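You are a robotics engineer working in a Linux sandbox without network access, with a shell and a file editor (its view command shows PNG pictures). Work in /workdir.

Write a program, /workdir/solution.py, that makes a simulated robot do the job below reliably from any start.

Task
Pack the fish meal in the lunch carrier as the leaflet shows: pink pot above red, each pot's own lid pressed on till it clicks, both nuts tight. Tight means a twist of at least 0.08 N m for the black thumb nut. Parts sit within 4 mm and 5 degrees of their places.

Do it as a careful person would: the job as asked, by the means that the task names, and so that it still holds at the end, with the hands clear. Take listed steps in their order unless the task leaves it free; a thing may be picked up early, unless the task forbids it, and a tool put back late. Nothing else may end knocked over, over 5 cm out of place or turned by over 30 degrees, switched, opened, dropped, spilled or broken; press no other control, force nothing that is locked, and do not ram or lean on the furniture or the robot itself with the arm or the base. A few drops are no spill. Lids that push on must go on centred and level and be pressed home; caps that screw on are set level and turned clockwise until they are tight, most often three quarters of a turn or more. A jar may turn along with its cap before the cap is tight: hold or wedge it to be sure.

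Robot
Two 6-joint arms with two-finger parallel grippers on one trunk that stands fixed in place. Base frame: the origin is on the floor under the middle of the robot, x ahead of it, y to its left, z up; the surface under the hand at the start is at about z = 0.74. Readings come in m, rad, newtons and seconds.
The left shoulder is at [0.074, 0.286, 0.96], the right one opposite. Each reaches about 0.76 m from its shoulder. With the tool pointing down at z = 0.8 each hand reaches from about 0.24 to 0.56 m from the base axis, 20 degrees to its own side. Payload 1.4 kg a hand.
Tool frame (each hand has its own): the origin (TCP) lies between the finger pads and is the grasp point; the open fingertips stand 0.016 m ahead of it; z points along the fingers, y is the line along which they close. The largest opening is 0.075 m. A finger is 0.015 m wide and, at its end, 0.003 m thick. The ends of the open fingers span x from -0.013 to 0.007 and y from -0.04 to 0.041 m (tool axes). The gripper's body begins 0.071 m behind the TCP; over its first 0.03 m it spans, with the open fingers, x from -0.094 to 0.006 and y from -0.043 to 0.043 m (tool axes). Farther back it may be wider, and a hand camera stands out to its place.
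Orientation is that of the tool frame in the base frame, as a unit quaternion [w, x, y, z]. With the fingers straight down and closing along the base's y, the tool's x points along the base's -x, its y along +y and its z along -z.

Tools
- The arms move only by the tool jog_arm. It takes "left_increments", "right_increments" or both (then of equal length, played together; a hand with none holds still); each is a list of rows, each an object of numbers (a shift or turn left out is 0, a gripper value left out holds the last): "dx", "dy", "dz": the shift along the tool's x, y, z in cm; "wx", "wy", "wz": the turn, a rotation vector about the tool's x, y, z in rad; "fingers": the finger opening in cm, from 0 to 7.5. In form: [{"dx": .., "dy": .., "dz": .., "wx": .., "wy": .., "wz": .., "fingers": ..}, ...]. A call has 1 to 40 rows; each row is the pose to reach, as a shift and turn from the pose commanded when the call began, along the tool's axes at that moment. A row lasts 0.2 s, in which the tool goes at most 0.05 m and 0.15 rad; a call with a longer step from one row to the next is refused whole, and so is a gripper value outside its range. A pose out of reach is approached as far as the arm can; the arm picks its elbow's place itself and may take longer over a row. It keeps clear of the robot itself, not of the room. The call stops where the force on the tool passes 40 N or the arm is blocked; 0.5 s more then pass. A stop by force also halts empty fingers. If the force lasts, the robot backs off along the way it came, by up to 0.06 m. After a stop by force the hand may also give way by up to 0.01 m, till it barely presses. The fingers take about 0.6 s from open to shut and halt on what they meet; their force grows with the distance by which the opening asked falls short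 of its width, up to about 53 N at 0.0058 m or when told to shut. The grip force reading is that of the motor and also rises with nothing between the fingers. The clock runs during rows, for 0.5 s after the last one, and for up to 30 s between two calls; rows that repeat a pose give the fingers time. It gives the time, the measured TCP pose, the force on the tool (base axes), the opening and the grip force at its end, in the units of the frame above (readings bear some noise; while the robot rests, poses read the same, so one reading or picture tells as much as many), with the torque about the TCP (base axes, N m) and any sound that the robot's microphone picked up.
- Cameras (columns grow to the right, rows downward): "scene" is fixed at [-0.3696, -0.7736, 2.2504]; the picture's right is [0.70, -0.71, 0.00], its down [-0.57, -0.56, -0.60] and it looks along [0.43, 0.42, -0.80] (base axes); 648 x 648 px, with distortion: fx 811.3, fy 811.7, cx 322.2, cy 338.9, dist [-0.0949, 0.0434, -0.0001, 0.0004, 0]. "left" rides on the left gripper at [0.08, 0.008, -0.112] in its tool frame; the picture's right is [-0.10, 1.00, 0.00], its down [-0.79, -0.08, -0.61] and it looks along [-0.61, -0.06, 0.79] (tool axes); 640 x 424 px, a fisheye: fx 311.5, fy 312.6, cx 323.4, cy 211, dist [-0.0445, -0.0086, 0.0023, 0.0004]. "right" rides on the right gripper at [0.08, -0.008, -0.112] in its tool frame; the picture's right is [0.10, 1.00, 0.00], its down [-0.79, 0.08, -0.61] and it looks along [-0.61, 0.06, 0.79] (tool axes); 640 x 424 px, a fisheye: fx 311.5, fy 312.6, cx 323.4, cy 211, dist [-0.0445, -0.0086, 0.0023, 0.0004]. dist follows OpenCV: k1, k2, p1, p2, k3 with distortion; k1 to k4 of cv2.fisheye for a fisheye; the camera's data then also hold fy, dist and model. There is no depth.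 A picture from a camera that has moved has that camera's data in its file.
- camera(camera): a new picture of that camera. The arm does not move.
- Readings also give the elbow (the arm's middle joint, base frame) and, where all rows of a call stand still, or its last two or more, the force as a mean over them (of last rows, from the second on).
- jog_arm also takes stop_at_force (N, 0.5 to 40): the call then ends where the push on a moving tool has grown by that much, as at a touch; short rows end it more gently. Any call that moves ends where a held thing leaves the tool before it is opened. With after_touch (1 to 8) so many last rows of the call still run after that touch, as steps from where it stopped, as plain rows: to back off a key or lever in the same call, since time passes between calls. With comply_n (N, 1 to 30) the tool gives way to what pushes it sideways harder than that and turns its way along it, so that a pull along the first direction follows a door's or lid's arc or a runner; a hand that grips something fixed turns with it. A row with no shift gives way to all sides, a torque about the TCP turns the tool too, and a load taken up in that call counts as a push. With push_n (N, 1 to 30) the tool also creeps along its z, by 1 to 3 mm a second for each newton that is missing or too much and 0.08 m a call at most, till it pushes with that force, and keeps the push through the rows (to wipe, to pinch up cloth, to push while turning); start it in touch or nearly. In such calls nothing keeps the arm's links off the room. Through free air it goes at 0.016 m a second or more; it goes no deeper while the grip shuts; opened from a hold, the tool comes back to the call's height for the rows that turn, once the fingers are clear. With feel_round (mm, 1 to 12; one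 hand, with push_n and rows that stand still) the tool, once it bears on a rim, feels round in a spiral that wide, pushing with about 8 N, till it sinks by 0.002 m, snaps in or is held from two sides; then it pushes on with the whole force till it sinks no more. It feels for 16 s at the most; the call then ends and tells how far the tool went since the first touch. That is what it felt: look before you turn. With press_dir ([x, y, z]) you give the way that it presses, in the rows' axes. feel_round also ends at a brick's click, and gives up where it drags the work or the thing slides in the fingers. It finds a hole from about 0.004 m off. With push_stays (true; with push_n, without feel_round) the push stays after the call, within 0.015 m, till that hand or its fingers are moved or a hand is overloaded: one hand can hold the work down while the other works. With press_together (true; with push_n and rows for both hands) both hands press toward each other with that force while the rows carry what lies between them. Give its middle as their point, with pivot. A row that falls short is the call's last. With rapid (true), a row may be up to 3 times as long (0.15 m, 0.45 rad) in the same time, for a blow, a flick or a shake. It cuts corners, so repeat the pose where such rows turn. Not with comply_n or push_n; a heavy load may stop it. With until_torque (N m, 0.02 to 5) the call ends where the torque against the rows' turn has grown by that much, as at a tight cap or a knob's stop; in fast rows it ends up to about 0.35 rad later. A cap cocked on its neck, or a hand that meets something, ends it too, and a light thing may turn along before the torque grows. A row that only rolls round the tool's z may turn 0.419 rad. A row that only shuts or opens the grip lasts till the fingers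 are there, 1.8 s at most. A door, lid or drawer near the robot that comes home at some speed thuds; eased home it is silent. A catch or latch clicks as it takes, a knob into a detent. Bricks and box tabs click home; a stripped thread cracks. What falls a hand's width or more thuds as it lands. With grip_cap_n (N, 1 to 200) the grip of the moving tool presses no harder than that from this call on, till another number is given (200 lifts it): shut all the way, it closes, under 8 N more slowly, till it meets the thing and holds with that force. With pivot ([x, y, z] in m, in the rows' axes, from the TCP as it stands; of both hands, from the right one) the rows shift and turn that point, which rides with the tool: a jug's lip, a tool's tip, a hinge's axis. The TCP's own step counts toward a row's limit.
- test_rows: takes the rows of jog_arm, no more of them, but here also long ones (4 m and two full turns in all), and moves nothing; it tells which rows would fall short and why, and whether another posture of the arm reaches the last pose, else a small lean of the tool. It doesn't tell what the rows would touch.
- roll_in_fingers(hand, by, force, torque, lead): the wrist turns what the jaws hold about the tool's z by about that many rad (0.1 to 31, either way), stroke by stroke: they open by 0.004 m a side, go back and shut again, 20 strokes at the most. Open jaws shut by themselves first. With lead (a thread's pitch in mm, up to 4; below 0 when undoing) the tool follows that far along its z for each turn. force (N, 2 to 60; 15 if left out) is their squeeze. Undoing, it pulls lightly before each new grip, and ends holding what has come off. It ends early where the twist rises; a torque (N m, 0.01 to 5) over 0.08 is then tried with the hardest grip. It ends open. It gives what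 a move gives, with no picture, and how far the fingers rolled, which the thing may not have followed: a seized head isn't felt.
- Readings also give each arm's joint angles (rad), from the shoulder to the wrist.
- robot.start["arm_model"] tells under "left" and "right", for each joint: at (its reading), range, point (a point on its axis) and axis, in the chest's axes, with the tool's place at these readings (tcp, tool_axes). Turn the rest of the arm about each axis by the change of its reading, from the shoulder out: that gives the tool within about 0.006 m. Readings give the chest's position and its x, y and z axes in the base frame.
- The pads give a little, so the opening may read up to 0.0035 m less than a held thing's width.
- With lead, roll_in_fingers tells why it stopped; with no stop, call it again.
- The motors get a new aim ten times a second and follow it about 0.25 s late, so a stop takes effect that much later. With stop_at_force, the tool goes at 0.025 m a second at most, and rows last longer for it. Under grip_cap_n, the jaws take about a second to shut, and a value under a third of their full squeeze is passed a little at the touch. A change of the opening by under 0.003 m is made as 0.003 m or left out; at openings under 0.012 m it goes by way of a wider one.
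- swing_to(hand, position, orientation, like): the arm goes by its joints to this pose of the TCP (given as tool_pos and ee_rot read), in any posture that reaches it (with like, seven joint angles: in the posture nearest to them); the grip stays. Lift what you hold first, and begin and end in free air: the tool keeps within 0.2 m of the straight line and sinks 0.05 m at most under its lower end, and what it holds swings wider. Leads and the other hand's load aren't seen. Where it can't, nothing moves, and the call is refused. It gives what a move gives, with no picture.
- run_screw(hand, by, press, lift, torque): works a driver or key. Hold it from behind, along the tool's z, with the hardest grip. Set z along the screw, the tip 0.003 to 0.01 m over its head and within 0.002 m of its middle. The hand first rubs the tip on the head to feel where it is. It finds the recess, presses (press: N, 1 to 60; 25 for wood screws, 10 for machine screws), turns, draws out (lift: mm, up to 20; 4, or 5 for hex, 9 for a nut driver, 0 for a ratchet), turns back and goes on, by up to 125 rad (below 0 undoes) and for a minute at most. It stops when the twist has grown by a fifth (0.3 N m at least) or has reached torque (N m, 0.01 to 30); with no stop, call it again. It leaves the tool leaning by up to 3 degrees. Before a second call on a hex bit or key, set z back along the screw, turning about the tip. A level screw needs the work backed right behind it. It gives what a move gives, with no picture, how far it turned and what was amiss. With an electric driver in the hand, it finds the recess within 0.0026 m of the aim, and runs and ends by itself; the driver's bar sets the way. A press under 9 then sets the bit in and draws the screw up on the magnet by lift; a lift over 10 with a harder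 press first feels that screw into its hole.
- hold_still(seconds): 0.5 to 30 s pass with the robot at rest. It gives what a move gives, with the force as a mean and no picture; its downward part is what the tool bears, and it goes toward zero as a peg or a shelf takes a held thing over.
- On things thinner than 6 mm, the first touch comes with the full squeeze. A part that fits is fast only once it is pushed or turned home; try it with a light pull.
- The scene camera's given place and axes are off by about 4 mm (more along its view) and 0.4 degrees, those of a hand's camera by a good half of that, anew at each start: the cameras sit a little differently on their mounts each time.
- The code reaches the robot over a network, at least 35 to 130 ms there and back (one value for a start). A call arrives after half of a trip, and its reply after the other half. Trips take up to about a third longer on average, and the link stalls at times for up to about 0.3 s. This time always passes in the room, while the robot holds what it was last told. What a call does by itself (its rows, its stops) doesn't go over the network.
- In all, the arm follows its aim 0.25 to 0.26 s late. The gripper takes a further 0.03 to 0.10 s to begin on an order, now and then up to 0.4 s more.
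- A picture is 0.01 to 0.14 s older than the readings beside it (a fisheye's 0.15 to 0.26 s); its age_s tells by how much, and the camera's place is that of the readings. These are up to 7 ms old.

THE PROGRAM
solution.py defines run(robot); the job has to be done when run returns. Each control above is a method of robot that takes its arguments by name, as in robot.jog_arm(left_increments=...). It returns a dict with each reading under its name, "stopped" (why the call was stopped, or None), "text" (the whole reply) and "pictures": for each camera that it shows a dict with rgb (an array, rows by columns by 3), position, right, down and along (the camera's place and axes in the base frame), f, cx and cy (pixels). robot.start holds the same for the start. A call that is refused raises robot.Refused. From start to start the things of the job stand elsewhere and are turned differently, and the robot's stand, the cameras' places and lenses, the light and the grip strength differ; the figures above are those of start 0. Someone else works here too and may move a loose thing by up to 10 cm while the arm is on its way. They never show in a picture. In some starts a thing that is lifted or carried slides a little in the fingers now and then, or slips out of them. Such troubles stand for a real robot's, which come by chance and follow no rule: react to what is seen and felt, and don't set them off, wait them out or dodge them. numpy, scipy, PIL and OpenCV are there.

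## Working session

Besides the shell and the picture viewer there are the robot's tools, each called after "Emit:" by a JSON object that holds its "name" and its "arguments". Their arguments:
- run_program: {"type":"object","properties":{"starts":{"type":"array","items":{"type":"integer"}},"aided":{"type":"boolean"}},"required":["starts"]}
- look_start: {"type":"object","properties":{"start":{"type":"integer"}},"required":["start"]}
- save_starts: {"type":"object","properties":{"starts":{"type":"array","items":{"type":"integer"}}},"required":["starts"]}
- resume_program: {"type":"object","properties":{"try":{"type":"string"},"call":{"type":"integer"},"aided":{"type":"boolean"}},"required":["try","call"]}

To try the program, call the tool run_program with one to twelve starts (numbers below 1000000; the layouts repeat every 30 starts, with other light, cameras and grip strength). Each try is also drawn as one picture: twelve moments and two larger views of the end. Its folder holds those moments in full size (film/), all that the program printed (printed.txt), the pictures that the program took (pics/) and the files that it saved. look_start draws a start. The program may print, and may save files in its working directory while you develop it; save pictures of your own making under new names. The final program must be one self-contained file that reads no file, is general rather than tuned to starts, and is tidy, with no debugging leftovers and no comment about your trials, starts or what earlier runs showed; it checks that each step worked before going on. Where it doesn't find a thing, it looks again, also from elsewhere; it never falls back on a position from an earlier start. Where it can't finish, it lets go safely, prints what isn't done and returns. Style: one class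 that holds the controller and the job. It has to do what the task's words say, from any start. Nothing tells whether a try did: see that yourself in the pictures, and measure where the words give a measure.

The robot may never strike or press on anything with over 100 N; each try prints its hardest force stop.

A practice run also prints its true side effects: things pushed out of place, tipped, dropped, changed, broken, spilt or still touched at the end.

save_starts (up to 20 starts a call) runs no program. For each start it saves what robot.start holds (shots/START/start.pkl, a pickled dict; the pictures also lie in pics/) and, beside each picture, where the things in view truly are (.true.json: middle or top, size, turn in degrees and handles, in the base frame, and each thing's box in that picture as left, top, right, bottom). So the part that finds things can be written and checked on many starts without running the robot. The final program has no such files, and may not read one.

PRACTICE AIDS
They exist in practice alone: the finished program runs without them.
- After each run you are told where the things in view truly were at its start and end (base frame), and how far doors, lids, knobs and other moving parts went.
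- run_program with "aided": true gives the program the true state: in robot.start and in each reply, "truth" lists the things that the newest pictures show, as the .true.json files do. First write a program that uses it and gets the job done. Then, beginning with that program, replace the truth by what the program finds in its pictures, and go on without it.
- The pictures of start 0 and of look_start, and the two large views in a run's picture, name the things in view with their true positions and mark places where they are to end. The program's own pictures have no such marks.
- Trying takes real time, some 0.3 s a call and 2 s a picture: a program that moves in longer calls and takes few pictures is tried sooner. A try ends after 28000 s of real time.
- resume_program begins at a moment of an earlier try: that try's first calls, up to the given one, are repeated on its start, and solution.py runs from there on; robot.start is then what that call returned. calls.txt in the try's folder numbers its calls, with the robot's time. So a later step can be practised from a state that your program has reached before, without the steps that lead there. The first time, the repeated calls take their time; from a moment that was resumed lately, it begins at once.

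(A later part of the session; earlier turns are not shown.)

```bash
cd /workdir; cat parts/f_job.py | head -520
```

```text
# ---------------------------------------------------------------- the controller and the job

WORKTOP = (0.17, 0.82, -0.62, 0.62)
# For the left hand, mirrored for the right: x, y, z, and heading, pitch and lean in degrees.
LOOKOUTS = ((0.32, 0.32, 0.98, 0, 0, 0), (0.29, 0.33, 0.95, -80, 5, 10), (0.42, 0.38, 0.92, -55, 25, 0),
            (0.42, 0.33, 0.93, 5, 18, 0), (0.36, 0.32, 0.89, -20, 38, 0), (0.34, 0.22, 0.98, 65, 8, -12),
            (0.33, 0.13, 1.0, 5, 14, 10), (0.33, 0.15, 0.99, -45, 15, -10))
# Where the idle hand watches from, measured from the carrier; the second place shows both rods' ends.
WATCH, ROD_WATCH = (-0.06, 0.265, 0.985, -20, 13, 0), (0.1, 0.21, 0.95, -62, 20, 0)
CARRIER_X, CARRIER_YAW = 0.34, -47 * DEG
FIRST_TIER, HANDLE_LEVEL, LOOSE_NUT, TIGHT_NUT, THREAD = 0.008, 0.167, 0.178, 0.172, 0.001
TIGHT_TWIST = 0.17
AWKWARD = 4.5
ATTEMPTS = 7


def lookout(arm, row):
    x, y, z, heading, pitch, lean = row
    side = SIDE[arm.hand]
    return shift(x, side * y, z) @ pointing(side * heading * DEG, pitch * DEG, side * lean * DEG)


class LunchPacker:
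    """Drives both arms and packs the carrier. A step that goes wrong raises RuntimeError and is tried again."""

    def __init__(self, robot):
        self.robot = robot
        self.troubles = (RuntimeError, robot.Refused)
        self.arms = {hand: SimpleNamespace(hand=hand, fix=np.zeros(15), mount=camera_mount(hand), trim=np.zeros(6),
                                           load=(0.0, PAD), held=None, grasp=None) for hand in SIDE}
        self.things, self.stack, self.trays, self.clicked = [], [], [], False
        self.undone = [name_of(*part) for part in PARTS]
        self.note(robot.start)
        for arm in self.arms.values():
            arm.sent, arm.aim, self.active = arm.q, self.tool(arm), arm

    # -------- the arms

    def note(self, reading):
        for hand, arm in self.arms.items():
            axes = Rotation.from_quat(np.roll(reading[f"{hand}_ee_rot"], -1)).as_matrix()
            q = backward(hand, pose_of(reading[f"{hand}_tool_pos"], axes))
            arm.q = np.delete(reading[f"{hand}_joint angles"], 2) if q is None else q
            arm.width = reading[f"{hand}_gripper_width"]

    def call(self, control, **arguments):
        reply = getattr(self.robot, control)(**arguments)
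        self.clicked |= any(sound in reply["text"] for sound in ("snap", "click"))
        if "left_tool_pos" in reply:
            self.note(reply)
        return reply

    def other(self, arm):
        return self.arms["left" if arm.hand == "right" else "right"]

    def tool(self, arm):
        return placed(arm, arm.q)

    def take_over(self, arm):
        """Commands the pose that the arm is in, so that later rows start from a known command."""
        arm.sent, arm.aim, arm.trim = arm.q, self.tool(arm), np.zeros(6)
        pose = forward(arm.hand, arm.sent)[0]
        self.call("swing_to", hand=arm.hand, position=pose[:3, 3].tolist(),
                  orientation=np.roll(Rotation.from_matrix(pose[:3, :3]).as_quat(), 1).tolist())

    def command(self, arm, pose):
        """The joint command under which the soft joints come to a pose and bear the arm's load there."""
        q = angles_for(arm, pose)
        if q is None:
            raise RuntimeError("a pose is out of reach")
        tool, twists = forward(arm.hand, q)
        force = arm.load[0] * UP
        return q + arm.trim + twists.T @ np.r_[force, np.cross(apply(tool, arm.load[1]), force)] / JOINT_STIFFNESS

    def rows(self, arm, commands, **fingers):
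        """Joint commands as the arguments of jog_arm."""
        origin = inverse(forward(arm.hand, arm.sent)[0])
        steps = [origin @ forward(arm.hand, q)[0] for q in commands]
        names, rows, last = ("dx", "dy", "dz", "wx", "wy", "wz"), [], np.zeros(3)
        for step in steps:
            spin = rotvec(step)
            last = spin * (1 - 2 * np.pi / np.linalg.norm(spin)) if spin @ last < -np.pi else spin
            rows.append(dict(zip(names, np.r_[100 * step[:3, 3], last].tolist()), **fingers))
        return {f"{arm.hand}_increments": rows}

    def play(self, arm, commands, fingers=None, **options):
        reply = self.call("jog_arm", **self.rows(arm, commands, **fingers or {}), **options)
        arm.sent = commands[-1]
        if reply["stopped"] or "out of reach" in reply["text"]:
            raise RuntimeError(reply["stopped"] or "the arm fell short of a pose")

    def move(self, arm, *poses, step=0.03):
        """Goes through poses on straight lines."""
        way, commands = [arm.aim], [arm.sent]
        for pose in poses:
            way += between(way[-1], pose, step)
        for q in [self.command(arm, pose) for pose in way[1:]]:
            count = len(between(forward(arm.hand, commands[-1])[0], forward(arm.hand, q)[0], 0.034))
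            commands.extend(np.linspace(commands[-1], q, count + 1)[1:])
        arm.aim = way[-1]
        for first in range(1, len(commands), 20):
            self.play(arm, commands[first:first + 20])

    def set_fingers(self, arm, opening, squeeze=200):
        self.play(arm, [arm.sent] * 2, {"fingers": 100 * opening}, grip_cap_n=squeeze)

    def correct(self, arm, pose):
        """Trims the command by part of what the joints lack to a pose."""
        q = angles_for(arm, pose)
        if q is not None:
            arm.trim = np.clip(arm.trim + 0.6 * (q - arm.q), -0.04, 0.04)

    def home_in(self, arm, pose, tolerance=0.8 * MM):
        """Goes to a pose and trims until the readings agree with it. Gives the distance that is left."""
        for allowance in (1, 1, 1, 1.2, 1.5, 2, 3, np.inf):
            self.move(arm, pose, step=0.015)
            error = self.tool(arm)[:3, 3] - pose[:3, 3]
            twist = np.linalg.norm(rotvec(self.tool(arm) @ inverse(pose)))
            if max(np.linalg.norm(error * (1, 1, 0.5)), twist / 12) < allowance * tolerance:
                return np.linalg.norm(error)
            self.correct(arm, pose)

    def steer(self, arm, goal, step):
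        """Goes up or down in short moves, keeping to the line. Tells whether nothing held the hand back."""
        for pose in between(arm.aim, goal, step):
            self.move(arm, pose)
            lag = self.tool(arm)[2, 3] - pose[2, 3]
            if lag > 0.011:
                return False
            self.correct(arm, shift(z=lag) @ pose)
        return True

    def route(self, arm, start, goal, held, grasp):
        """A way from pose to pose: up, over everything and down. A load stays as low as it can."""
        points, floor = hand_points(arm.width)[::3], 0.80
        height = min(max(start[2, 3], goal[2, 3]), 0.97)
        if held:
            points, height = np.r_[points, apply(grasp, foot_points(held))], min(start[2, 3], goal[2, 3])
            floor = TRAY + 0.014 if held.kind == "frame" else floor
        drums = drums_of([thing for thing in self.things if thing is not held])
        way = [within_reach(arm, pose) for pose in arc(arm, start, goal, height)]
        for _ in range(2):
            rises = [max(headroom(apply(pose, points), drums, floor), 0) for pose in way]
            way = [within_reach(arm, shift(z=max(rises[max(i - 1, 0):i + 2])) @ pose) for i, pose in enumerate(way)]
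        first, last = (max(pair, key=lambda pose: pose[2, 3]) for pair in ((start, way[0]), (goal, way[-1])))
        return [first, first, *way[1:-1], last, last, goal, goal]

    def travel(self, arm, goal):
        self.move(arm, *self.route(arm, arm.aim, goal, arm.held, arm.grasp))

    def reachable(self, arm, thing, plan):
        """Asks the robot whether the arm gets to a part and on to its seat, past the trunk and the other arm."""
        try:
            commands = []
            for way in (self.route(arm, arm.aim, plan.pose, None, None),
                        self.route(arm, plan.pose, plan.end, thing, inverse(plan.grip))):
                steps = [self.command(arm, pose) for a, b in zip(way, way[1:]) for pose in between(a, b, 0.02)]
                commands += steps[::len(steps) // 18 + 1] + steps[-1:]
            return "every row is in reach" in self.call("test_rows", **self.rows(arm, commands))["text"]
        except self.troubles:
            return False

    def stand_by(self, arm, watch=WATCH):
        """Takes a hand out of the other's way, to where its camera watches the carrier."""
        pose = lookout(arm, LOOKOUTS[0])
        if self.stack:
            pose = within_reach(arm, shift(*self.stack[0].pose[:2, 3]) @ lookout(arm, watch))
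        if np.linalg.norm(pose - arm.aim) > 0.02:
            arm.trim = np.zeros(6)
            self.travel(arm, pose)
            self.set_fingers(arm, 0.014)

    # -------- the eyes

    def shoot(self, arm):
        picture = self.call("camera", camera=arm.hand)["pictures"][arm.hand]
        return picture, arm.q, [(self.tool(each), each.width) for each in self.arms.values()]

    def view(self, arm, shot=None):
        picture, q, hands = shot or self.shoot(arm)
        view = new_view(picture, camera_pose(arm, q), hands)
        view.arm, view.q, view.play = arm, q, np.zeros(6)
        return view

    def survey(self, arm, variant):
        """Pictures of this hand's half of the table from all round; each variant looks from elsewhere."""
        shots = []
        self.travel(arm, lookout(arm, LOOKOUTS[0]))
        self.set_fingers(arm, 0.075)
        for row in LOOKOUTS:
            pose = lookout(arm, np.add(row, np.multiply(variant % 3, (0.01, 0.03, 0, 8, 0, 0))))
            self.travel(arm, within_reach(arm, pose))
            shots.append(self.shoot(arm))
        return shots

    def explore(self, attempt):
        """Calibrates both arms on their own pictures and finds the trays and all parts."""
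        arms, views = list(self.arms.values()), []
        for arm in arms:
            self.take_over(arm)
        for hand in SIDE:
            arm = self.use(hand)
            shots = self.survey(arm, attempt)
            arm.mount = mount_from_fingers(hand, [shot[0] for shot in shots], arm.width)
            views += [self.view(arm, shot) for shot in shots]
        pairs = matched_rays(views)
        calibrate(arms, views, [], pairs, np.maximum(0.04 * 0.7 ** np.arange(14), 0.0012))
        things, self.trays = detect(PARTS, views, WORKTOP, []), find_trays(views)
        if len(things) < len(PARTS) / 2:
            raise RuntimeError("the parts are not to be seen")
        offset = np.median([thing.pose[2, 3] - self.floor_at(thing.pose) for thing in things])
        for arm in arms:
            arm.fix[8] -= offset
        for view in views:
            view.pose = shift(z=-offset) @ view.pose
        for thing in things:
            thing.pose = upright([*thing.pose[:2, 3], self.floor_at(thing.pose)], yaw_of(thing.pose))
        calibrate(arms, views, things, pairs, [0.0012] * 5)
        things += detect(missing(things), views, WORKTOP, things)
        for arm in arms:
            arm.aim = placed(arm, arm.sent)
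        self.things, self.trays = things, find_trays(views)
        return things

    def floor_at(self, pose):
        return TRAY if depth_in(self.trays, pose) > 0 else TABLE

    def loose(self):
        return [thing for thing in self.things if not thing.seat]

    def in_carrier(self, thing):
        return bool(self.stack) and (bool(thing.seat) or apart(thing.pose, self.stack[0].pose) < 0.085)

    def restack(self):
        """Sets the packed parts back where their seats have them."""
        frame = self.stack[0]
        frame.pose = upright(frame.pose[:3, 3], yaw_of(frame.pose))
        for thing in self.stack[1:]:
            thing.pose = thing.seat.base.pose @ thing.seat.offset

    def look(self, arm, target=None):
        """Measures a target, what stands with it and what the hand holds. Tells how well the target shows."""
        views, group, held = [self.view(arm)], [], arm.held
        if target and self.in_carrier(target):
            views.append(self.view(self.other(arm)))
            self.restack()
            group = self.stack + [target] * (not target.seat)
        elif target:
            near = sorted(self.loose(), key=lambda thing: apart(thing.pose, target.pose))[:4]
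            group = [t for t in near if t is not held and apart(t.pose, target.pose) < 0.13]
        if held:
            if held.shape.round and tilt_of(arm.grip @ arm.grasp) < 3 * DEG:
                arm.grasp[:3, :3] = arm.grip[:3, :3].T
            held.pose = self.tool(arm) @ arm.grasp
        scenery = [thing for thing in self.things if thing not in group and thing is not held]
        locate(views, group, target, held, self.tool(arm), scenery)
        if held:
            arm.grasp = inverse(self.tool(arm)) @ held.pose
        return support(group if target and target.seat else [target or held], views, self.things)

    def confirm(self, arm, target):
        if self.look(arm, target) < FAINT:
            (self.stack[0] if target.seat else target).lost = True
            raise RuntimeError(f"the {target.name} is not where it was")

    def find_again(self, arm, variant):
        """Surveys one half of the table anew and finds what has moved or has not been seen yet."""
        views = [self.view(arm, shot) for shot in self.survey(arm, variant)]
        if self.stack and self.stack[0].lost:
            self.find_carrier(views)
        for thing in self.loose():
            if not thing.lost and thing.pose[1, 3] * SIDE[arm.hand] > 0:
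                near, others = nearest_views(views, thing.pose, 5), [t for t in self.things if t is not thing]
                refine([thing], near, others, spread(2, 2, 0.3, 1.5))
                thing.lost = support([thing], near, self.things) < SEEN
        known = [thing for thing in self.things if thing.seat or not thing.lost]
        for found in detect(missing(known), views, WORKTOP, known):
            thing = next((t for t in self.loose() if t.lost and t.name == found.name), None)
            if thing:
                thing.pose, thing.lost = found.pose, False
            else:
                self.things.append(found)

    def find_carrier(self, views):
        frame = self.stack[0]
        top = [thing for thing in self.stack if thing.shape.radius > 0.05][-1]
        (x, y), yaw, guesses = frame.pose[:2, 3], yaw_of(frame.pose), []
        for pose in candidates(top.kind, views, (x - 0.13, x + 0.13, y - 0.13, y + 0.13), top.pose[2, 3])[:4]:
            frame.pose, near = upright([*pose[:2, 3], TABLE]), nearest_views(views, pose, 5)
            turn_to_fit(frame, near)
            frame.pose = upright(frame.pose[:3, 3], yaw + wrap(yaw_of(frame.pose) - yaw, np.pi))
            self.restack()
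            refine(self.stack, near, self.loose(), spread(3, 2, 0.3, 2))
            guesses.append((support(self.stack, near, self.things), frame.pose))
        score, frame.pose = max(guesses, key=lambda guess: guess[0])
        frame.lost = score < SEEN
        self.restack()

    # -------- picking and placing

    def plan(self, arm, thing, seats, obstacles):
        """The best way for a hand to take a part to one of some seats, or None."""
        how, here = HANDLING[thing.kind], upright(thing.pose[:3, 3], yaw_of(thing.pose))
        drums = np.r_[drums_of([t for t in obstacles if t is not thing]), rims_of(self.trays)]
        spins = [turn(2, angle * DEG) for angle in range(0, 360, 10 if thing.shape.round else 180)]
        taking, leaving = hand_points(how.opening, how.width), hand_points(how.parting)

        def rise(seat):
            return max(seat.mouth - how.entry, 0) + how.hover if seat.base else 0.02

        options, best = [], np.inf
        for price, grip in sorted(grips_of(thing.kind), key=lambda entry: entry[0]):
            if price > best + 1:
                break
            takes = [(strain(arm, here @ spin @ grip, 0.04, taking, drums), spin) for spin in spins]
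            takes = [(cost + 2.5 * sum(alike(here @ spin @ grip, pose) for pose in thing.tried), spin)
                     for cost, spin in takes if cost < np.inf]
            if not takes:
                continue
            leaves = [(strain(arm, seat_pose(seat) @ spin @ grip, rise(seat), leaving, drums), spin, seat)
                      for seat in seats for spin in spins]
            rest, end, seat = min(leaves, key=lambda leave: leave[0])
            for first, spin in takes * bool(rest < np.inf):
                best = min(best, price + first + rest)
                options.append(SimpleNamespace(
                    cost=price + first + rest, hand=arm.hand, grip=spin @ grip, pose=here @ spin @ grip,
                    end=shift(z=rise(seat)) @ seat_pose(seat) @ end @ grip,
                    seat=new_seat(seat.base, seat.offset @ end @ inverse(spin), seat.mouth)))
        options.sort(key=lambda option: option.cost)
        return next((option for option in options[:25] if self.reachable(arm, thing, option)), None)

    def holds(self, arm, thing):
        return arm.width > MM and abs(arm.width - HANDLING[thing.kind].width) < 3.5 * MM

    def pick(self, arm, thing, grip):
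        how = HANDLING[thing.kind]
        depth = thing.shape.height - how.tips

        def above(height):
            return upright(thing.pose[:3, 3] + height * UP, yaw_of(thing.pose)) @ grip

        arm.trim = np.zeros(6)
        thing.tried.append(above(0))
        self.travel(arm, within_reach(arm, above(depth + 0.04)))
        self.set_fingers(arm, how.opening)
        self.confirm(arm, thing)
        self.home_in(arm, above(depth + 0.008), 1.5 * MM)
        self.confirm(arm, thing)
        if not self.steer(arm, above(0), 0.006) or self.home_in(arm, above(0), MM) > 4 * MM:
            raise RuntimeError(f"the fingers don't get down round the {thing.name}")
        pose = thing.pose
        if self.look(arm, thing) < FAINT:
            thing.pose = pose
        self.set_fingers(arm, 0, how.squeeze)
        if not self.holds(arm, thing):
            raise RuntimeError(f"the fingers missed the {thing.name}")
        arm.held, arm.grip, arm.grasp = thing, grip, inverse(self.tool(arm)) @ thing.pose
        if not self.in_carrier(thing):
            thing.home = upright(thing.pose[:3, 3], yaw_of(thing.pose))
        arm.load = thing.shape.weight, arm.grasp[:3, 3]
        self.move(arm, shift(z=0.02) @ arm.aim, shift(z=0.02) @ arm.aim, step=0.008)
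        if not self.holds(arm, thing) or self.look(arm) < FAINT:
            raise RuntimeError(f"the {thing.name} is not in the fingers as it should be")

    def over(self, arm, seat, height):
        """The tool's pose that has the held part at a height over its seat."""
        return shift(z=height) @ seat_pose(seat) @ inverse(arm.grasp)

    def set_down(self, arm, seat):
        self.travel(arm, self.over(arm, seat, 0.02))
        self.look(arm)
        self.home_in(arm, self.over(arm, seat, 0.01), 1.5 * MM)
        self.steer(arm, self.over(arm, seat, -0.009), 0.004)
        thing = self.let_go(arm)
        thing.pose = upright([*thing.pose[:2, 3], seat.offset[2, 3]], yaw_of(thing.pose))
        self.confirm(arm, thing)

    def insert(self, arm, seat):
        """Lines the held part up over its seat by sight, lowers it and sees that it went in. Further tries aim
        nearer and farther, as the camera is least sure of distance."""
        thing, how = arm.held, HANDLING[arm.held.kind]
        entry = seat.mouth - how.entry
        if self.in_carrier(thing):
            self.steer(arm, shift(z=entry + how.hover - height_over(thing, seat)) @ arm.aim, 0.01)
            self.look(arm)
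        self.travel(arm, self.over(arm, seat, entry + how.hover))
        self.confirm(arm, seat.base)
        for farther in np.array([0, 0, -1.7, 1.7, -3.2, 3.2]) * MM:
            mark = shifted_seat(seat, farther * np.cross(arm.aim[:3, 1], UP))
            for gap in (0.012, 0.007, 0.004, 0.004, 0.004, 0.004):
                if side_miss(thing, mark) > 1.5 * MM:
                    self.home_in(arm, self.over(arm, mark, max(height_over(thing, mark), entry + gap)), MM)
                self.steer(arm, self.over(arm, mark, entry + gap), 0.01)
                self.home_in(arm, self.over(arm, mark, entry + gap), max(0.8 * MM, gap / 8))
                self.confirm(arm, seat.base)
                if gap < 0.005 and side_miss(thing, mark) < 0.9 * MM:
                    break
            down = self.over(arm, mark, -0.009)
            if self.steer(arm, shift(z=entry + 0.002) @ down, 0.002):
                self.steer(arm, down, 0.008 if entry > 0.03 else 0.003)
            self.confirm(arm, seat.base)
            if seated(thing, seat, 5 * MM):
                return
            self.steer(arm, self.over(arm, seat, entry + 0.014), 0.01)
            self.confirm(arm, seat.base)
        raise RuntimeError(f"the {thing.name} does not go in")

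    def let_go(self, arm):
        """Stops bearing on a part that stands by itself, opens the fingers and lifts them clear of it."""
        thing, how = arm.held, HANDLING[arm.held.kind]
        arm.load = 0.0, PAD
        self.move(arm, shift(z=MM) @ self.tool(arm))
        thing.pose, arm.held = self.tool(arm) @ arm.grasp, None
        self.set_fingers(arm, how.parting)
        self.steer(arm, shift(z=thing.shape.height - how.tips + 0.02) @ arm.aim, 0.008)
        return thing

    def free_seats(self, arm, thing):
        """Flat, empty places within easy reach."""
        spots, others = [], [other for other in self.things if other is not thing]
        for x, y in product(np.arange(0.32, 0.5, 0.015), SIDE[arm.hand] * np.arange(0.04, 0.55, 0.015)):
            pose = upright((x, y, self.floor_at(shift(x, y))), yaw_of(thing.pose))
            depth, reach = depth_in(self.trays, pose), apart(pose, pose_of(shoulder(arm.hand)))
            if depth > -0.08 and abs(depth) > thing.shape.radius + 0.02 and reach < 0.48:
                room = min(room_between(new_thing(thing.kind, pose), other) for other in others)
                if room > 0.015:
                    spots.append((apart(pose, thing.pose) / 10 - min(room, 0.04), pose))
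        return [new_seat(None, pose) for _, pose in sorted(spots, key=lambda spot: spot[0])[:12:2]]

    def make_room(self, arm, thing, limit):
        """Moves a part to a better place, or first what stands in its way, if that costs less than a limit."""
        seats = self.free_seats(arm, thing)
        plan = seats and self.plan(arm, thing, seats, self.things)
        alone = seats and self.plan(arm, thing, seats, self.stack)
        if alone and (not plan or plan.cost > max(alone.cost + 2, AWKWARD)):
            points = hand_points(HANDLING[thing.kind].opening)
            other = min((other for other in self.loose() if other is not thing),
                        key=lambda other: clearance(alone.pose, points, drums_of([other])))
            seats = self.free_seats(arm, other)
            clearing = seats and not other.moved and self.plan(arm, other, seats, self.things)
            if clearing and (not plan or clearing.cost < plan.cost):
                thing, plan = other, clearing
        if not plan or plan.cost > limit:
            return False
        self.pick(arm, thing, plan.grip)
        self.set_down(arm, plan.seat)
        thing.moved = True
        return True

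    def recover(self, arm):
        """Frees a hand after a step went wrong: it puts back what it holds, or opens and rises."""
        thing = arm.held
        self.take_over(arm)
        if thing and self.holds(arm, thing):
            self.set_down(arm, new_seat(None, thing.home))
            return
        if thing:
            thing.lost = True
        arm.held, arm.load = None, (0.0, PAD)
        self.set_fingers(arm, min(arm.width + 0.008, 0.075))
        self.move(arm, within_reach(arm, shift(z=0.04) @ arm.aim), step=0.015)

    def persist(self, step, *arguments):
        """Repeats a step until it gives a result."""
        for attempt in range(ATTEMPTS):
            try:
                result = step(attempt, *arguments)
                if result:
                    return result
            except self.troubles as trouble:
                print(f"Trying again: {trouble}")
                self.free_hand()
        raise RuntimeError("a step keeps going wrong")

    def free_hand(self):
        for _ in range(3):
            try:
                return self.recover(self.active)
            except self.troubles as trouble:
                print(f"While freeing the {self.active.hand} hand: {trouble}")
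        raise RuntimeError(f"the {self.active.hand} hand can't be freed")

    def use(self, hand, watch=WATCH):
        """Gives the work to one hand while the other stands by."""
        arm = self.arms[hand]
        self.active = self.other(arm)
        self.stand_by(self.active, watch)
        self.active = arm
        return arm

    def regain(self, hand, attempt, wanted=None):
        """Looks again, with this hand first, while a thing is lost or a wanted part has not been seen."""
        for side in sorted(SIDE, key=lambda side: side != hand):
            if wanted in missing(self.things) or any(thing.lost for thing in self.things):
                self.find_again(self.use(side), attempt)
        if self.stack and self.stack[0].lost:
            raise RuntimeError("the carrier is not to be found")

    def part(self, kind, colour, hand, attempt, seat=None):
        """The loose part of this sort that is nearest to the hand's shoulder. One that has left the fingers and
        is nowhere on the table is sought at its seat."""
        self.regain(hand, attempt, (kind, colour))
        thing = min((t for t in self.loose() if (t.kind, t.colour) == (kind, colour)), default=None,
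                    key=lambda t: t.lost + apart(t.pose, pose_of(shoulder(hand))))
        if thing and thing.lost and seat:
            thing.pose, thing.lost = seat.base.pose @ seat.offset, False
        if not thing or thing.lost:
            raise RuntimeError(f"the {name_of(kind, colour)} is not to be found")
        return thing

    # -------- the steps

    def stand_frame(self, attempt):
        """Stands the frame between the trays, where both hands reach over its rods."""
        frame = self.part("frame", None, "left", attempt)
        others = [thing for thing in self.things if thing is not frame]

        def crowding(spot):
```

```bash
cd /workdir; tail -n +521 parts/f_job.py
```

```text
            room = min(room_between(new_thing("frame", spot), other) for other in others)
            return (10 * max(depth_in(self.trays, spot) + 0.09, 0.025 - room, 0)
                    + apart(spot, shift(CARRIER_X)))

        spot = min((upright((CARRIER_X + x, y, TABLE), CARRIER_YAW)
                    for x, y in product((0, 0.02, 0.04), np.arange(-12, 13) * 0.01)), key=crowding)
        askew = abs(wrap(yaw_of(frame.pose) - CARRIER_YAW, np.pi))
        if apart(frame.pose, spot) < 0.02 and askew < (4 + 2 * attempt) * DEG:
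            frame.seat = new_seat(None, frame.pose)
            self.stack.append(frame)
            return frame
        plans = [self.plan(arm, frame, [new_seat(None, spot)], self.things) for arm in self.arms.values()]
        if not any(plans):
            raise RuntimeError("no grip reaches the frame")
        plan = min(filter(None, plans), key=lambda plan: plan.cost)
        arm = self.use(plan.hand)
        self.pick(arm, frame, plan.grip)
        self.set_down(arm, plan.seat)
        self.stand_by(arm)
        return None

    def fit_part(self, attempt, kind, colour, seat):
        hand = HANDLING[kind].hand
        thing = self.part(kind, colour, hand, attempt, seat)
        arm = self.use(hand, ROD_WATCH if seat.base.kind == "frame" else WATCH)
        plan = self.plan(arm, thing, [seat], self.things)
        if not plan or plan.cost > AWKWARD and not thing.moved:
            if self.make_room(arm, thing, plan.cost - 1 if plan else np.inf):
                return None
        if not plan:
            raise RuntimeError(f"no grip reaches the {thing.name}")
        self.pick(arm, thing, plan.grip)
        self.clicked = False
        self.insert(arm, plan.seat)
        self.let_go(arm)
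        self.confirm(arm, thing)
        if not seated(thing, plan.seat):
            raise RuntimeError(f"the {thing.name} does not sit in its place")
        thing.seat = plan.seat
        self.stack.append(thing)
        return thing

    def press_lid(self, attempt, lid):
        """Presses on a lid's middle with the shut fingertips, ever harder, until it clicks. After two tries in
        vain the lid is set on anew."""
        if attempt % 3 == 2 and not self.clicked:
            self.stack.remove(lid)
            seat, lid.seat = lid.seat, None
            self.persist(self.fit_part, lid.kind, lid.colour, seat)
        self.regain("right", attempt)
        arm = self.use("right")
        axes = (upright(UP, yaw_of(lid.pose)) @ arm.grip)[:3, :3]

        def over(gap):
            return pose_of(lid.pose[:3, 3] + (lid.shape.height + gap) * UP, axes) @ pose_of(-TIPS)

        if apart(arm.aim, lid.pose) > 0.03:
            self.travel(arm, over(0.02))
        self.move(arm, over(0.02))
        self.set_fingers(arm, 0)
        self.confirm(arm, lid)
        self.home_in(arm, over(0.004))
        self.steer(arm, over(-0.005), 0.003)
        for force in range(4, 35, 3):
            arm.load = -force, TIPS
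            self.move(arm, arm.aim, arm.aim)
            if self.clicked:
                break
        arm.load = 0.0, PAD
        self.move(arm, over(0), over(0.02), step=0.01)
        return self.clicked

    def plan_strokes(self, nut):
        """The hand, its pitch and the headings of the easiest wide clockwise stroke round a nut."""
        points, options = hand_points(HANDLING["nut"].parting), []
        drums = drums_of([thing for thing in self.things if thing is not nut])
        for arm, pitch in product(self.arms.values(), np.arange(0, 25, 6) * DEG):
            headings = azimuth_of(arm, nut.pose) + np.arange(120, -121, -15) * DEG
            costs = [strain(arm, turning_grip(nut, heading, pitch), 0.03, points, drums) for heading in headings]
            for first, last in combinations(range(len(headings)), 2):
                if 4 <= last - first <= 8:
                    cost = max(costs[first:last + 1]) + pitch / (12 * DEG) + 0.8 * (first - last)
                    options.append((cost, arm.hand, pitch, headings[first:last + 1]))
        cost, *strokes = min(options, key=lambda option: option[0])
        if cost == np.inf:
            raise RuntimeError("no hand gets round the nut")
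        return strokes

    def tighten_nut(self, attempt, nut):
        """Spins a nut down its rod in wide strokes. Near the handle the fingers grip harder and turn in small
        steps, until the nut holds the wrist back twice running: the wrist's lag behind its command is the twist."""
        self.regain("right", attempt)
        hand, pitch, sweep = self.plan_strokes(nut)
        arm, opening = self.use(hand), HANDLING["nut"].parting
        sink = THREAD * (sweep[0] - sweep[-1]) / (2 * np.pi)

        def swing(headings, height=0.0):
            self.move(arm, *[turning_grip(nut, heading, pitch, height) for heading in headings])
            return arm.sent - arm.q

        self.travel(arm, turning_grip(nut, sweep[0], pitch, 0.03))
        self.set_fingers(arm, opening)
        self.confirm(arm, nut)
        self.home_in(arm, turning_grip(nut, sweep[0], pitch, 0.016), MM)
        self.steer(arm, turning_grip(nut, sweep[0], pitch), 0.005)
        # Strokes with open fingers tell the lag that the joints' own friction makes.
        forth, back = np.mean([(swing(sweep), swing(sweep[::-1])) for _ in range(3)], axis=0)
        arm.trim, friction = (forth + back) / 2, (forth - back) / 2
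        for stroke, level in enumerate(np.arange(nut.seat.offset[2, 3] - sink, TIGHT_NUT - 2 * THREAD, -sink)):
            near, firm = level < TIGHT_NUT + THREAD / 5, 0
            if near or stroke % 3 == 0:
                self.confirm(arm, nut)
                swing(sweep[:1])
            self.set_fingers(arm, 0, 30 if near else 16)
            if not self.holds(arm, nut):
                raise RuntimeError("the fingers missed the nut")
            for stage in np.arange(sweep[0] - 5 * DEG, sweep[-1] - DEG, -5 * DEG)[:, None] if near else [sweep]:
                lag = arm.trim + friction - swing(stage, -0.002 * (stroke < 3))
                firm = firm + 1 if SIDE[hand] * lag[5] * JOINT_STIFFNESS[5] > TIGHT_TWIST else 0
                if firm == 2:
                    self.set_fingers(arm, opening)
                    self.steer(arm, shift(z=0.03) @ arm.aim, 0.008)
                    return True
            self.set_fingers(arm, opening)
            nut.seat.offset[2, 3] = max(level, TIGHT_NUT)
            nut.pose[2, 3] = seat_pose(nut.seat)[2, 3]
            arm.trim = 0.6 * arm.trim + 0.4 * (swing(sweep[::-1]) + friction)
        raise RuntimeError("the nut does not get tight")

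    def add(self, kind, colour, seat, fasten=None):
        thing = self.persist(self.fit_part, kind, colour, seat)
        if fasten:
            self.persist(fasten, thing)
        self.undone.remove(thing.name)
        return thing

    def pack(self):
        """The leaflet's steps, in its order."""
        frame = self.persist(self.stand_frame)
        self.undone.remove("frame")
        self.add("rice tier", None, rod_seat(frame, FIRST_TIER))
        # Each pair of pots is laid out from here, so the second stands over the first: pink over red.
        corner = pose_of(shoulder("right"))
        for level, colours in ((1, ("yellow", "red")), (2, ("green", "pink"))):
            tier = self.add("cup tier", None, rod_seat(frame, FIRST_TIER + level * TIER_STEP))
            rings = [new_seat(tier, shift(0, y, NEST), 0.007) for y in (RING_Y, -RING_Y)]
            rings.sort(key=lambda ring: -apart(seat_pose(ring), corner))
            pots = [self.add("pot", colour, ring) for colour, ring in zip(colours, rings)]
            for pot in pots[::-1]:
                self.add("lid", pot.colour, new_seat(pot, shift(z=0.026), 0.006), self.press_lid)
        self.add("cover", None, new_seat(tier, shift(z=TIER_STEP), NEST))
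        self.add("handle", None, rod_seat(frame, HANDLE_LEVEL))
        for x in (ROD_X, -ROD_X):
            self.add("nut", "black", rod_seat(frame, LOOSE_NUT, x), self.tighten_nut)

    def work(self):
        try:
            self.persist(self.explore)
            self.pack()
        except self.troubles as trouble:
            print(f"Stopped: {trouble}")
        for arm in self.arms.values():
            try:
                self.travel(arm, lookout(arm, LOOKOUTS[0]))
            except self.troubles as trouble:
                print(f"The {arm.hand} hand stays where it is: {trouble}")
        print(f"Not done: {', '.join(self.undone)}" if self.undone else "The lunch carrier is packed.")


def run(robot):
    LunchPacker(robot).work()
```

```bash
cd /workdir; cat parts/b_shapes.py parts/e_reach.py
```

```text
# ---------------------------------------------------------------- the parts

TABLE, TRAY, TRAY_SIZE = 0.740, 0.744, (0.34, 0.29)
ROD_X, ROD_TOP, EAR_Z, RING_Y, TIER_STEP, NEST = 0.072, 0.187, 0.0365, 0.0285, 0.046, 0.004
# Name, hue (degrees) and saturation; a pot's filling looks a little different from its lid.
TINTS = (("red", 2, 0.76), ("red", 16, 0.8), ("yellow", 44, 0.83), ("green", 127, 0.6), ("green", 92, 0.57),
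         ("pink", 334, 0.5), ("pink", 338, 0.3), ("tray", 153, 0.32), ("table", 38, 0.19))
FISH = ("red", "yellow")
BEAD = 2


def drum(radius, low, high, bore=0.0, x=0.0, y=0.0, drawn=True):
    """An upright cylinder or tube, given in mm: base, axis, length, radius, bore, its kind of edges."""
    return [x * MM, y * MM, low * MM, 0, 0, 1, (high - low) * MM, radius * MM, bore * MM, drawn]


def shape(drums, rim, height, weight, corners=(), round_=True):
    """A kind of part: cylinders, its plainest rim (radius, level) and a mirrored path of edges, in mm."""
    paths = [np.array(corners) * MM * (i, j, 1) for i in (1, -1) for j in (1, -1) if corners]
    return SimpleNamespace(drums=np.array(drums).reshape(-1, 10), radius=rim[0] * MM, level=rim[1] * MM,
                           height=height * MM, weight=weight, round=round_,
                           edges=[pair for path in paths for pair in zip(path, path[1:])])


TIER = ([drum(60.1, 4, 49, 59.35), drum(61, 48, 50, 59, drawn=BEAD), drum(58, 0, 4, drawn=False)]
        + [drum(9, 36.5, 42.5, 4.1, x) for x in (-72, 72)])
SHAPES = {
    "frame": shape([drum(63, 7.9, 8), drum(62.8, 0, 7.9, drawn=False)]
                   + [drum(2.65, *ends, x=x) for x in (-72, 72) for ends in ((8, 178), (178, 186.5))],
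                   (63, 8), 187, 2.0, [(62, 11, 8), (81, 11, 8), (81, 0, 8)], False),
    "rice tier": shape(TIER + [drum(59.6, 0, 30, drawn=False)], (60, 50), 50, 4.3, round_=False),
    "cup tier": shape(TIER + [drum(27.7, 4, 11, 24.4, y=y) for y in (-28.5, 28.5)], (60, 50), 50, 1.8,
                      round_=False),
    "pot": shape([drum(24.1, 1.5, 31.8, 22.1), drum(22.2, 2, 23.8)], (23.5, 32), 32, 0.3),
    "lid": shape([drum(27.1, 0, 8.3)], (27.1, 8.3), 10, 0.1),
    "cover": shape([drum(61.6, 5.5, 6), drum(60, 2, 6, drawn=False), drum(11.8, 7, 21)], (61.6, 6), 21, 1.0),
    "handle": shape([drum(11, 0, 4, 4, x, drawn=False) for x in (-72, 72)]
                    + [drum(11, 0, 4, x=x, drawn=False) for x in range(-56, 57, 14)]
                    + [drum(4.1, 3.5, 4, x=x) for x in (-72, 72)]
                    + [drum(2.6, 4, 30, x=x) for x in (-45, 45)]
                    + [[-0.027, 0, 0.036, 1, 0, 0, 0.054, 0.007, 0, True]], (11, 4), 43, 1.0,
                    [(0, 11, 4), (83, 11, 4), (83, 0, 4)], False),
    "nut": shape([drum(12.5, 5.4, 15), drum(3.1, 14.5, 15), drum(6.5, 0, 5.4)], (12.6, 14), 15, 0.1),
}
PARTS = ([("frame", None), ("rice tier", None), ("cup tier", None), ("cup tier", None), ("cover", None),
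          ("handle", None)] + list(product(("pot", "lid"), ("red", "yellow", "green", "pink")))
         + [("nut", "black")] * 2)


def name_of(kind, colour):
    return f"{colour} {kind}" if colour else kind


def new_thing(kind, pose, colour=None):
    """A part on the table. It gets a seat once it is packed, and counts as lost when it isn't where it was."""
    return SimpleNamespace(identity=object(), kind=kind, shape=SHAPES[kind], pose=pose, colour=colour,
                           name=name_of(kind, colour), seat=None, lost=False, moved=False, home=pose, tried=[])


def drums_of(things):
    """The cylinders of these things in the base frame."""
    rows = [np.c_[apply(t.pose, t.shape.drums[:, :3]), t.shape.drums[:, 3:6] @ t.pose[:3, :3].T,
                  t.shape.drums[:, 6:]] for t in things]
    return np.concatenate(rows + [np.empty((0, 10))])


def split(vectors, drums):
    """The parts of vectors (points by drums by 3) along and across the drums' axes."""
    along = (vectors * drums[:, 3:6]).sum(-1)
    return along, vectors - along[..., None] * drums[:, 3:6]


def hidden(points, eye, drums, slack=0.3 * MM):
    """Tells which points the drums hide from the eye."""
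    height, offset = split(points[:, None] - drums[:, :3], drums)
    rise, run = split((eye - points)[:, None], drums)
    a, b, c = (run * run).sum(-1) + 1e-12, (run * offset).sum(-1), (offset * offset).sum(-1)

    def inside(radius):
        half = np.sqrt(np.maximum(b * b - a * (c - radius ** 2), 0))
        return (-b - half) / a, (-b + half) / a

    ends = np.sort(np.stack([slack - height, drums[:, 6] - slack - height]) / (rise + 1e-12), axis=0)
    (enter, leave), (bore_in, bore_out) = inside(drums[:, 7] - slack), inside(drums[:, 8] + slack)
    enter, leave = np.maximum(np.maximum(enter, ends[0]), 0), np.minimum(np.minimum(leave, ends[1]), 1)
    return ((enter < leave) & ((enter < bore_in) | (leave > bore_out)) & (drums[:, 6] > 2 * slack)).any(1)


def distances(points, drums):
    """How far each point is from each drum; below 0 inside it."""
    height, offset = split(points[:, None] - drums[:, :3], drums)
    radius = np.linalg.norm(offset, axis=-1)
    sideways = np.maximum(radius - drums[:, 7], np.where(drums[:, 8] > 0, drums[:, 8] - radius, -1))
    endways = np.maximum(-height, height - drums[:, 6])
    return np.hypot(np.maximum(sideways, 0), np.maximum(endways, 0)) + np.minimum(np.maximum(sideways, endways), 0)


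def room_between(a, b):
    """The gap between two things as seen from above."""
    one, two = drums_of([a]), drums_of([b])
    return (np.linalg.norm(one[:, None, :2] - two[:, :2], axis=2) - one[:, None, 7] - two[:, 7]).min()


# Outline of a finger as its camera sees it, in mm: tool x, distance from the pad, tool z.
FINGER_OUTLINE = ((-32.2, 0, -23.1), (-19.9, 0, -3.1), (-4.6, 0, 15.3), (5.6, 0.6, 16.5), (6.1, 2.8, 16.5),
                  (6.1, 5.6, 3.5), (6.1, 7, -7.5), (6.1, 12.8, -23.1), (6.1, 19.6, -39.1))


def finger_corners(opening, side):
    """The corners of one wedge-shaped finger in the tool's axes, from its tip back."""
    stations = ((16, -8, 3), (-4, -20, 7), (-24, -36, 13), (-58, -90, 24), (-71, -94, 24))
    return np.array([[(x, side * (opening / MM / 2 + y), z) for x, y in product((6, far), (0, thick))]
                     for z, far, thick in stations]) * MM



# ---------------------------------------------------------------- grips and ways

def handling(hand, tips, opening, parting, squeeze, width, entry=0, hover=30, pitch=22, pitches=range(-15, 58, 6)):
    """In mm, N and degrees: the fingertips' height on the part, the openings before, after and while holding
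    it, how far it sinks after meeting the carrier, the gap for a first look, and the best pitch of the hand."""
    return SimpleNamespace(hand=hand, tips=tips * MM, opening=opening * MM, parting=parting * MM, squeeze=squeeze,
                           width=width * MM, entry=entry * MM, hover=hover * MM, pitch=pitch * DEG,
                           pitches=np.array(pitches) * DEG)


HANDLING = {
    "frame": handling(None, 155, 30, 30, 200, 5.5, pitch=26, pitches=(14, 26, 38)),
    "rice tier": handling("left", 31.5, 18, 14, 200, 2.6, 36.5, 50, 22, (8, 15, 22, 29, 36, 43)),
    "cup tier": handling("left", 30.5, 18, 14, 200, 2.6, 36.5, 50, 22, (8, 15, 22, 29, 36, 43)),
    "pot": handling("right", 17, 62, 55, 12, 46.5, hover=52),
    "lid": handling("right", 1.5, 68, 60, 12, 52.7),
    "cover": handling("left", 9.5, 40, 36, 25, 23.2, hover=50, pitch=15),
    "handle": handling("right", 36, 36, 30, 200, 13.2, hover=20, pitch=-5, pitches=(-15, -5, 5, 15)),
    "nut": handling("right", 3, 42, 33, 20, 25, hover=20, pitch=12),
}
BODY_FRONT, BODY_TOP = 0.165, 0.86
PAD, TIPS, SLEEVE = np.array([[1, 0, 16], [4, 0, 16], [-2, 0, 7]]) * MM


def grip_at(height, pitch):
    """The tool's pose with its pads on the z axis and its tips at this height."""
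    return shift(z=height + 5 * MM * abs(np.sin(pitch))) @ pointing(0, pitch) @ pose_of(-PAD)


def grips_of(kind):
    """Yields the ways to hold a part: a cost, and the tool's pose in the part's axes."""
    how, spots = HANDLING[kind], [np.eye(4)]
    if kind == "frame":
        spots = [shift(ROD_X) @ turn(2, heading * DEG) for heading in range(0, 360, 15)]
    elif "tier" in kind:
        spots = [turn(2, heading * DEG) @ shift(y=y) for y in (-0.0595, 0.0595) for heading in range(-40, 41, 10)]
    for spot, pitch in product(spots, how.pitches):
        cost = abs(pitch - how.pitch) / (20 * DEG)
        if kind == "handle":
            for lean in range(-36, 37, 9):
                yield cost + abs(lean) / 30, shift(z=how.tips) @ pointing(0, pitch, lean * DEG) @ pose_of(-SLEEVE)
        else:
            yield cost, spot @ grip_at(how.tips, pitch)
        if kind == "nut":
            yield cost + 1.5, shift(-0.002) @ grip_at(how.tips + 0.005, pitch)


def turning_grip(nut, heading, pitch, height=0.0):
    """The tool's pose that has a nut well inside the fingers' width."""
    return upright(nut.pose[:3, 3] + height * UP, heading) @ shift(-0.003) @ grip_at(HANDLING["nut"].tips, pitch)


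def lattice(corners):
    """Points on the faces of a block with eight corners."""
    corners = np.reshape(corners, (2, 2, 2, 3))
    for axis in range(3):
        first, last = corners.take(0, axis), corners.take(1, axis)
        corners = np.linspace(first, last, int(np.linalg.norm(last - first, axis=-1).max() / 0.008) + 2, axis=axis)
    outer = np.ones(corners.shape[:3], bool)
    outer[1:-1, 1:-1, 1:-1] = False
    return corners[outer]


# The gripper's rail, its motor, the wrist, the camera and the camera's bracket.
HAND_BODY = np.concatenate([lattice(np.array(list(product(*box))) * MM) for box in (
    ((-94, 6), (-43, 43), (-100, -71)), ((-92, -60), (-18, 18), (-125, -100)), ((-72, -16), (-28, 28), (-190, -100)),
    ((72, 102), (-20, 20), (-138, -108)), ((-16, 80), (-15, 15), (-160, -140)))])


def hand_points(*openings):
    fingers = [finger_corners(opening, side) for opening in openings for side in (1, -1)]
    return np.concatenate([HAND_BODY] + [lattice(finger[i:i + 2]) for finger in fingers for i in range(4)])


def foot_points(thing):
    """Points round the lower rims of a thing, in its own axes."""
    angles = np.arange(32) * np.pi / 16
    circle = np.c_[np.cos(angles), np.sin(angles), 0 * angles]
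    return np.concatenate([row[:3] + row[7] * circle for row in thing.shape.drums])


def clearance(pose, points, drums):
    """The least distance, up to 2 cm, at which a hand's points pass the drums, the table and the robot's body
    on their way down to a pose."""
    points, drums = apply(pose, points), drums.copy()
    drop = np.where(drums[:, 5] > 0.5, drums[:, 2] - TABLE, 0)
    drums[:, :3] -= drop[:, None] * drums[:, 3:6]
    drums[:, 6] += drop
    trunk = np.maximum(points[:, 0] - BODY_FRONT, points[:, 2] - BODY_TOP).min()
    room = min(0.02, trunk, points[:len(HAND_BODY), 2].min() - TRAY - 0.003)
    ends = np.stack([drums[:, :3], drums[:, :3] + drums[:, 3:6] * drums[:, 6:7]])
    low, high = ends.min(0) - drums[:, 7:8] - 0.02, ends.max(0) + drums[:, 7:8] + 0.02
    for i in np.flatnonzero(((low < points.max(0)) & (high > points.min(0))).all(1)):
        near = points[((points > low[i]) & (points < high[i])).all(1)]
        room = distances(near, drums[i:i + 1]).min(initial=room)
    return room


def strain(arm, pose, lift, points, drums):
    """What it costs to bring a hand down to a pose from a lift above it: joints near their stops, little room,
    the robot's body in the camera's way."""
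    ease = min(slack(arm, pose), slack(arm, shift(z=lift) @ pose))
    room = clearance(pose, points, drums) if ease > 0.12 else 0
    if room < MM:
        return np.inf
    sight = apply(pose, np.array([PAD, arm.mount[:3, 3]]))
    shade = BODY_FRONT + 0.018 - np.interp(BODY_TOP, sight[:, 2], sight[:, 0])
    return (max(3.5 - 10 * ease, 0) ** 2 + max(3 - room / 0.004, 0) ** 2 + max(shade / 0.007, 0) ** 2
            + 0.3 * angles_for(arm, pose)[5] ** 2)


def headroom(points, drums, floor):
    """How far the points have to rise to pass well over the drums and a floor."""
    middle, lying = drums[:, :3] + drums[:, 3:6] * drums[:, 6:7] / 2, np.abs(drums[:, 5]) < 0.5
    radius = np.where(lying, drums[:, 6] / 2, drums[:, 7])
    top = middle[:, 2] + np.where(lying, drums[:, 7], drums[:, 6] / 2)
    near = np.hypot(points[:, :1] - middle[:, 0], points[:, 1:2] - middle[:, 1]) < radius + 0.015
    return (np.where(near, top + 0.02, floor).max(1, initial=floor) - points[:, 2]).max()


def alike(a, b):
    return apart(a, b) < 0.025 and np.linalg.norm(rotvec(a @ inverse(b))) < 0.35


def between(a, b, step):
    """Poses on the straight line from a (left out) to b, at most a step apart."""
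    run, spin = b[:3, 3] - a[:3, 3], rotvec(b @ inverse(a))
    count = int(max(np.linalg.norm(run), np.linalg.norm(spin) / 4) / step) + 1
    return [pose_of(a[:3, 3] + share * run, Rotation.from_rotvec(share * spin).as_matrix() @ a[:3, :3])
            for share in np.arange(1, count + 1) / count]


def azimuth_of(arm, pose):
    x, y, _ = pose[:3, 3] - shoulder(arm.hand)
    return np.arctan2(y, x)


def arc(arm, a, b, height):
    """Poses at one height that swing round the shoulder from over a to over b and keep a load upright."""
    def polar(pose):
        azimuth = azimuth_of(arm, pose)
        heading = azimuth + wrap(np.arctan2(-pose[0, 1], pose[1, 1]) - azimuth)
        tilt = rotvec(turn(2, -heading) @ pose @ turn(1, np.pi))
        return np.array([apart(pose, pose_of(shoulder(arm.hand))), azimuth, heading, *tilt])

    start, end = polar(a), polar(b)
    count = int(max(apart(a, b) / 0.025, np.abs(end - start)[2:].max() / 0.11)) + 2
    return [upright([*shoulder(arm.hand)[:2], height], azimuth) @ shift(radius) @ turn(2, heading - azimuth)
            @ screw(np.array([0, 0, 0, *tilt])) @ turn(1, np.pi)
            for radius, azimuth, heading, *tilt in np.linspace(start, end, count)]


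def within_reach(arm, pose):
    """The pose, or the nearest one toward or away from the shoulder that the arm takes with ease."""
    azimuth = azimuth_of(arm, pose)
    for pull in sorted(np.arange(-40, 21) * 0.005, key=abs):
        moved = shift(pull * np.cos(azimuth), pull * np.sin(azimuth)) @ pose
        if slack(arm, moved) > 0.1:
            return moved
    raise RuntimeError("a pose on the way is out of reach")


# ---------------------------------------------------------------- places in the carrier

def new_seat(base, offset, mouth=0.0):
    """A place on another part (or on the table, with no base); what guides a part in stands a mouth higher."""
    return SimpleNamespace(base=base, offset=offset, mouth=mouth)


def seat_pose(seat):
    mouth = (seat.base.pose if seat.base else np.eye(4)) @ seat.offset @ shift(z=seat.mouth)
    return upright(mouth[:3, 3] - seat.mouth * UP, yaw_of(mouth))


def rod_seat(frame, height, x=0.0):
    return new_seat(frame, shift(x, 0, height), ROD_TOP - height)


def shifted_seat(seat, vector):
    return new_seat(seat.base, pose_of(vector @ seat.base.pose[:3, :3]) @ seat.offset, seat.mouth)


def side_miss(thing, seat):
    """How far, as seen from above, a part's holes or its foot are from being over its place."""
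    points = np.array([[x, 0, HANDLING[thing.kind].entry] for x in ((0,) if thing.shape.round else (-ROD_X, ROD_X))])
    return np.linalg.norm((apply(thing.pose, points) - apply(seat_pose(seat), points))[:, :2], axis=1).max()


def height_over(thing, seat):
    return thing.pose[2, 3] - seat_pose(seat)[2, 3]


def seated(thing, seat, tolerance=3.3 * MM):
    """Tells whether a part is down in its place, and not on a rim or a rod's end or beside it."""
    miss = inverse(seat.base.pose @ seat.offset) @ thing.pose
    sideways = np.hypot(*miss[:2, 3]) + ROD_X * abs(yaw_of(miss)) * (not thing.shape.round)
    return sideways < 7 * MM and miss[2, 3] + thing.shape.radius * np.sin(tilt_of(miss)) / 2 < tolerance
```

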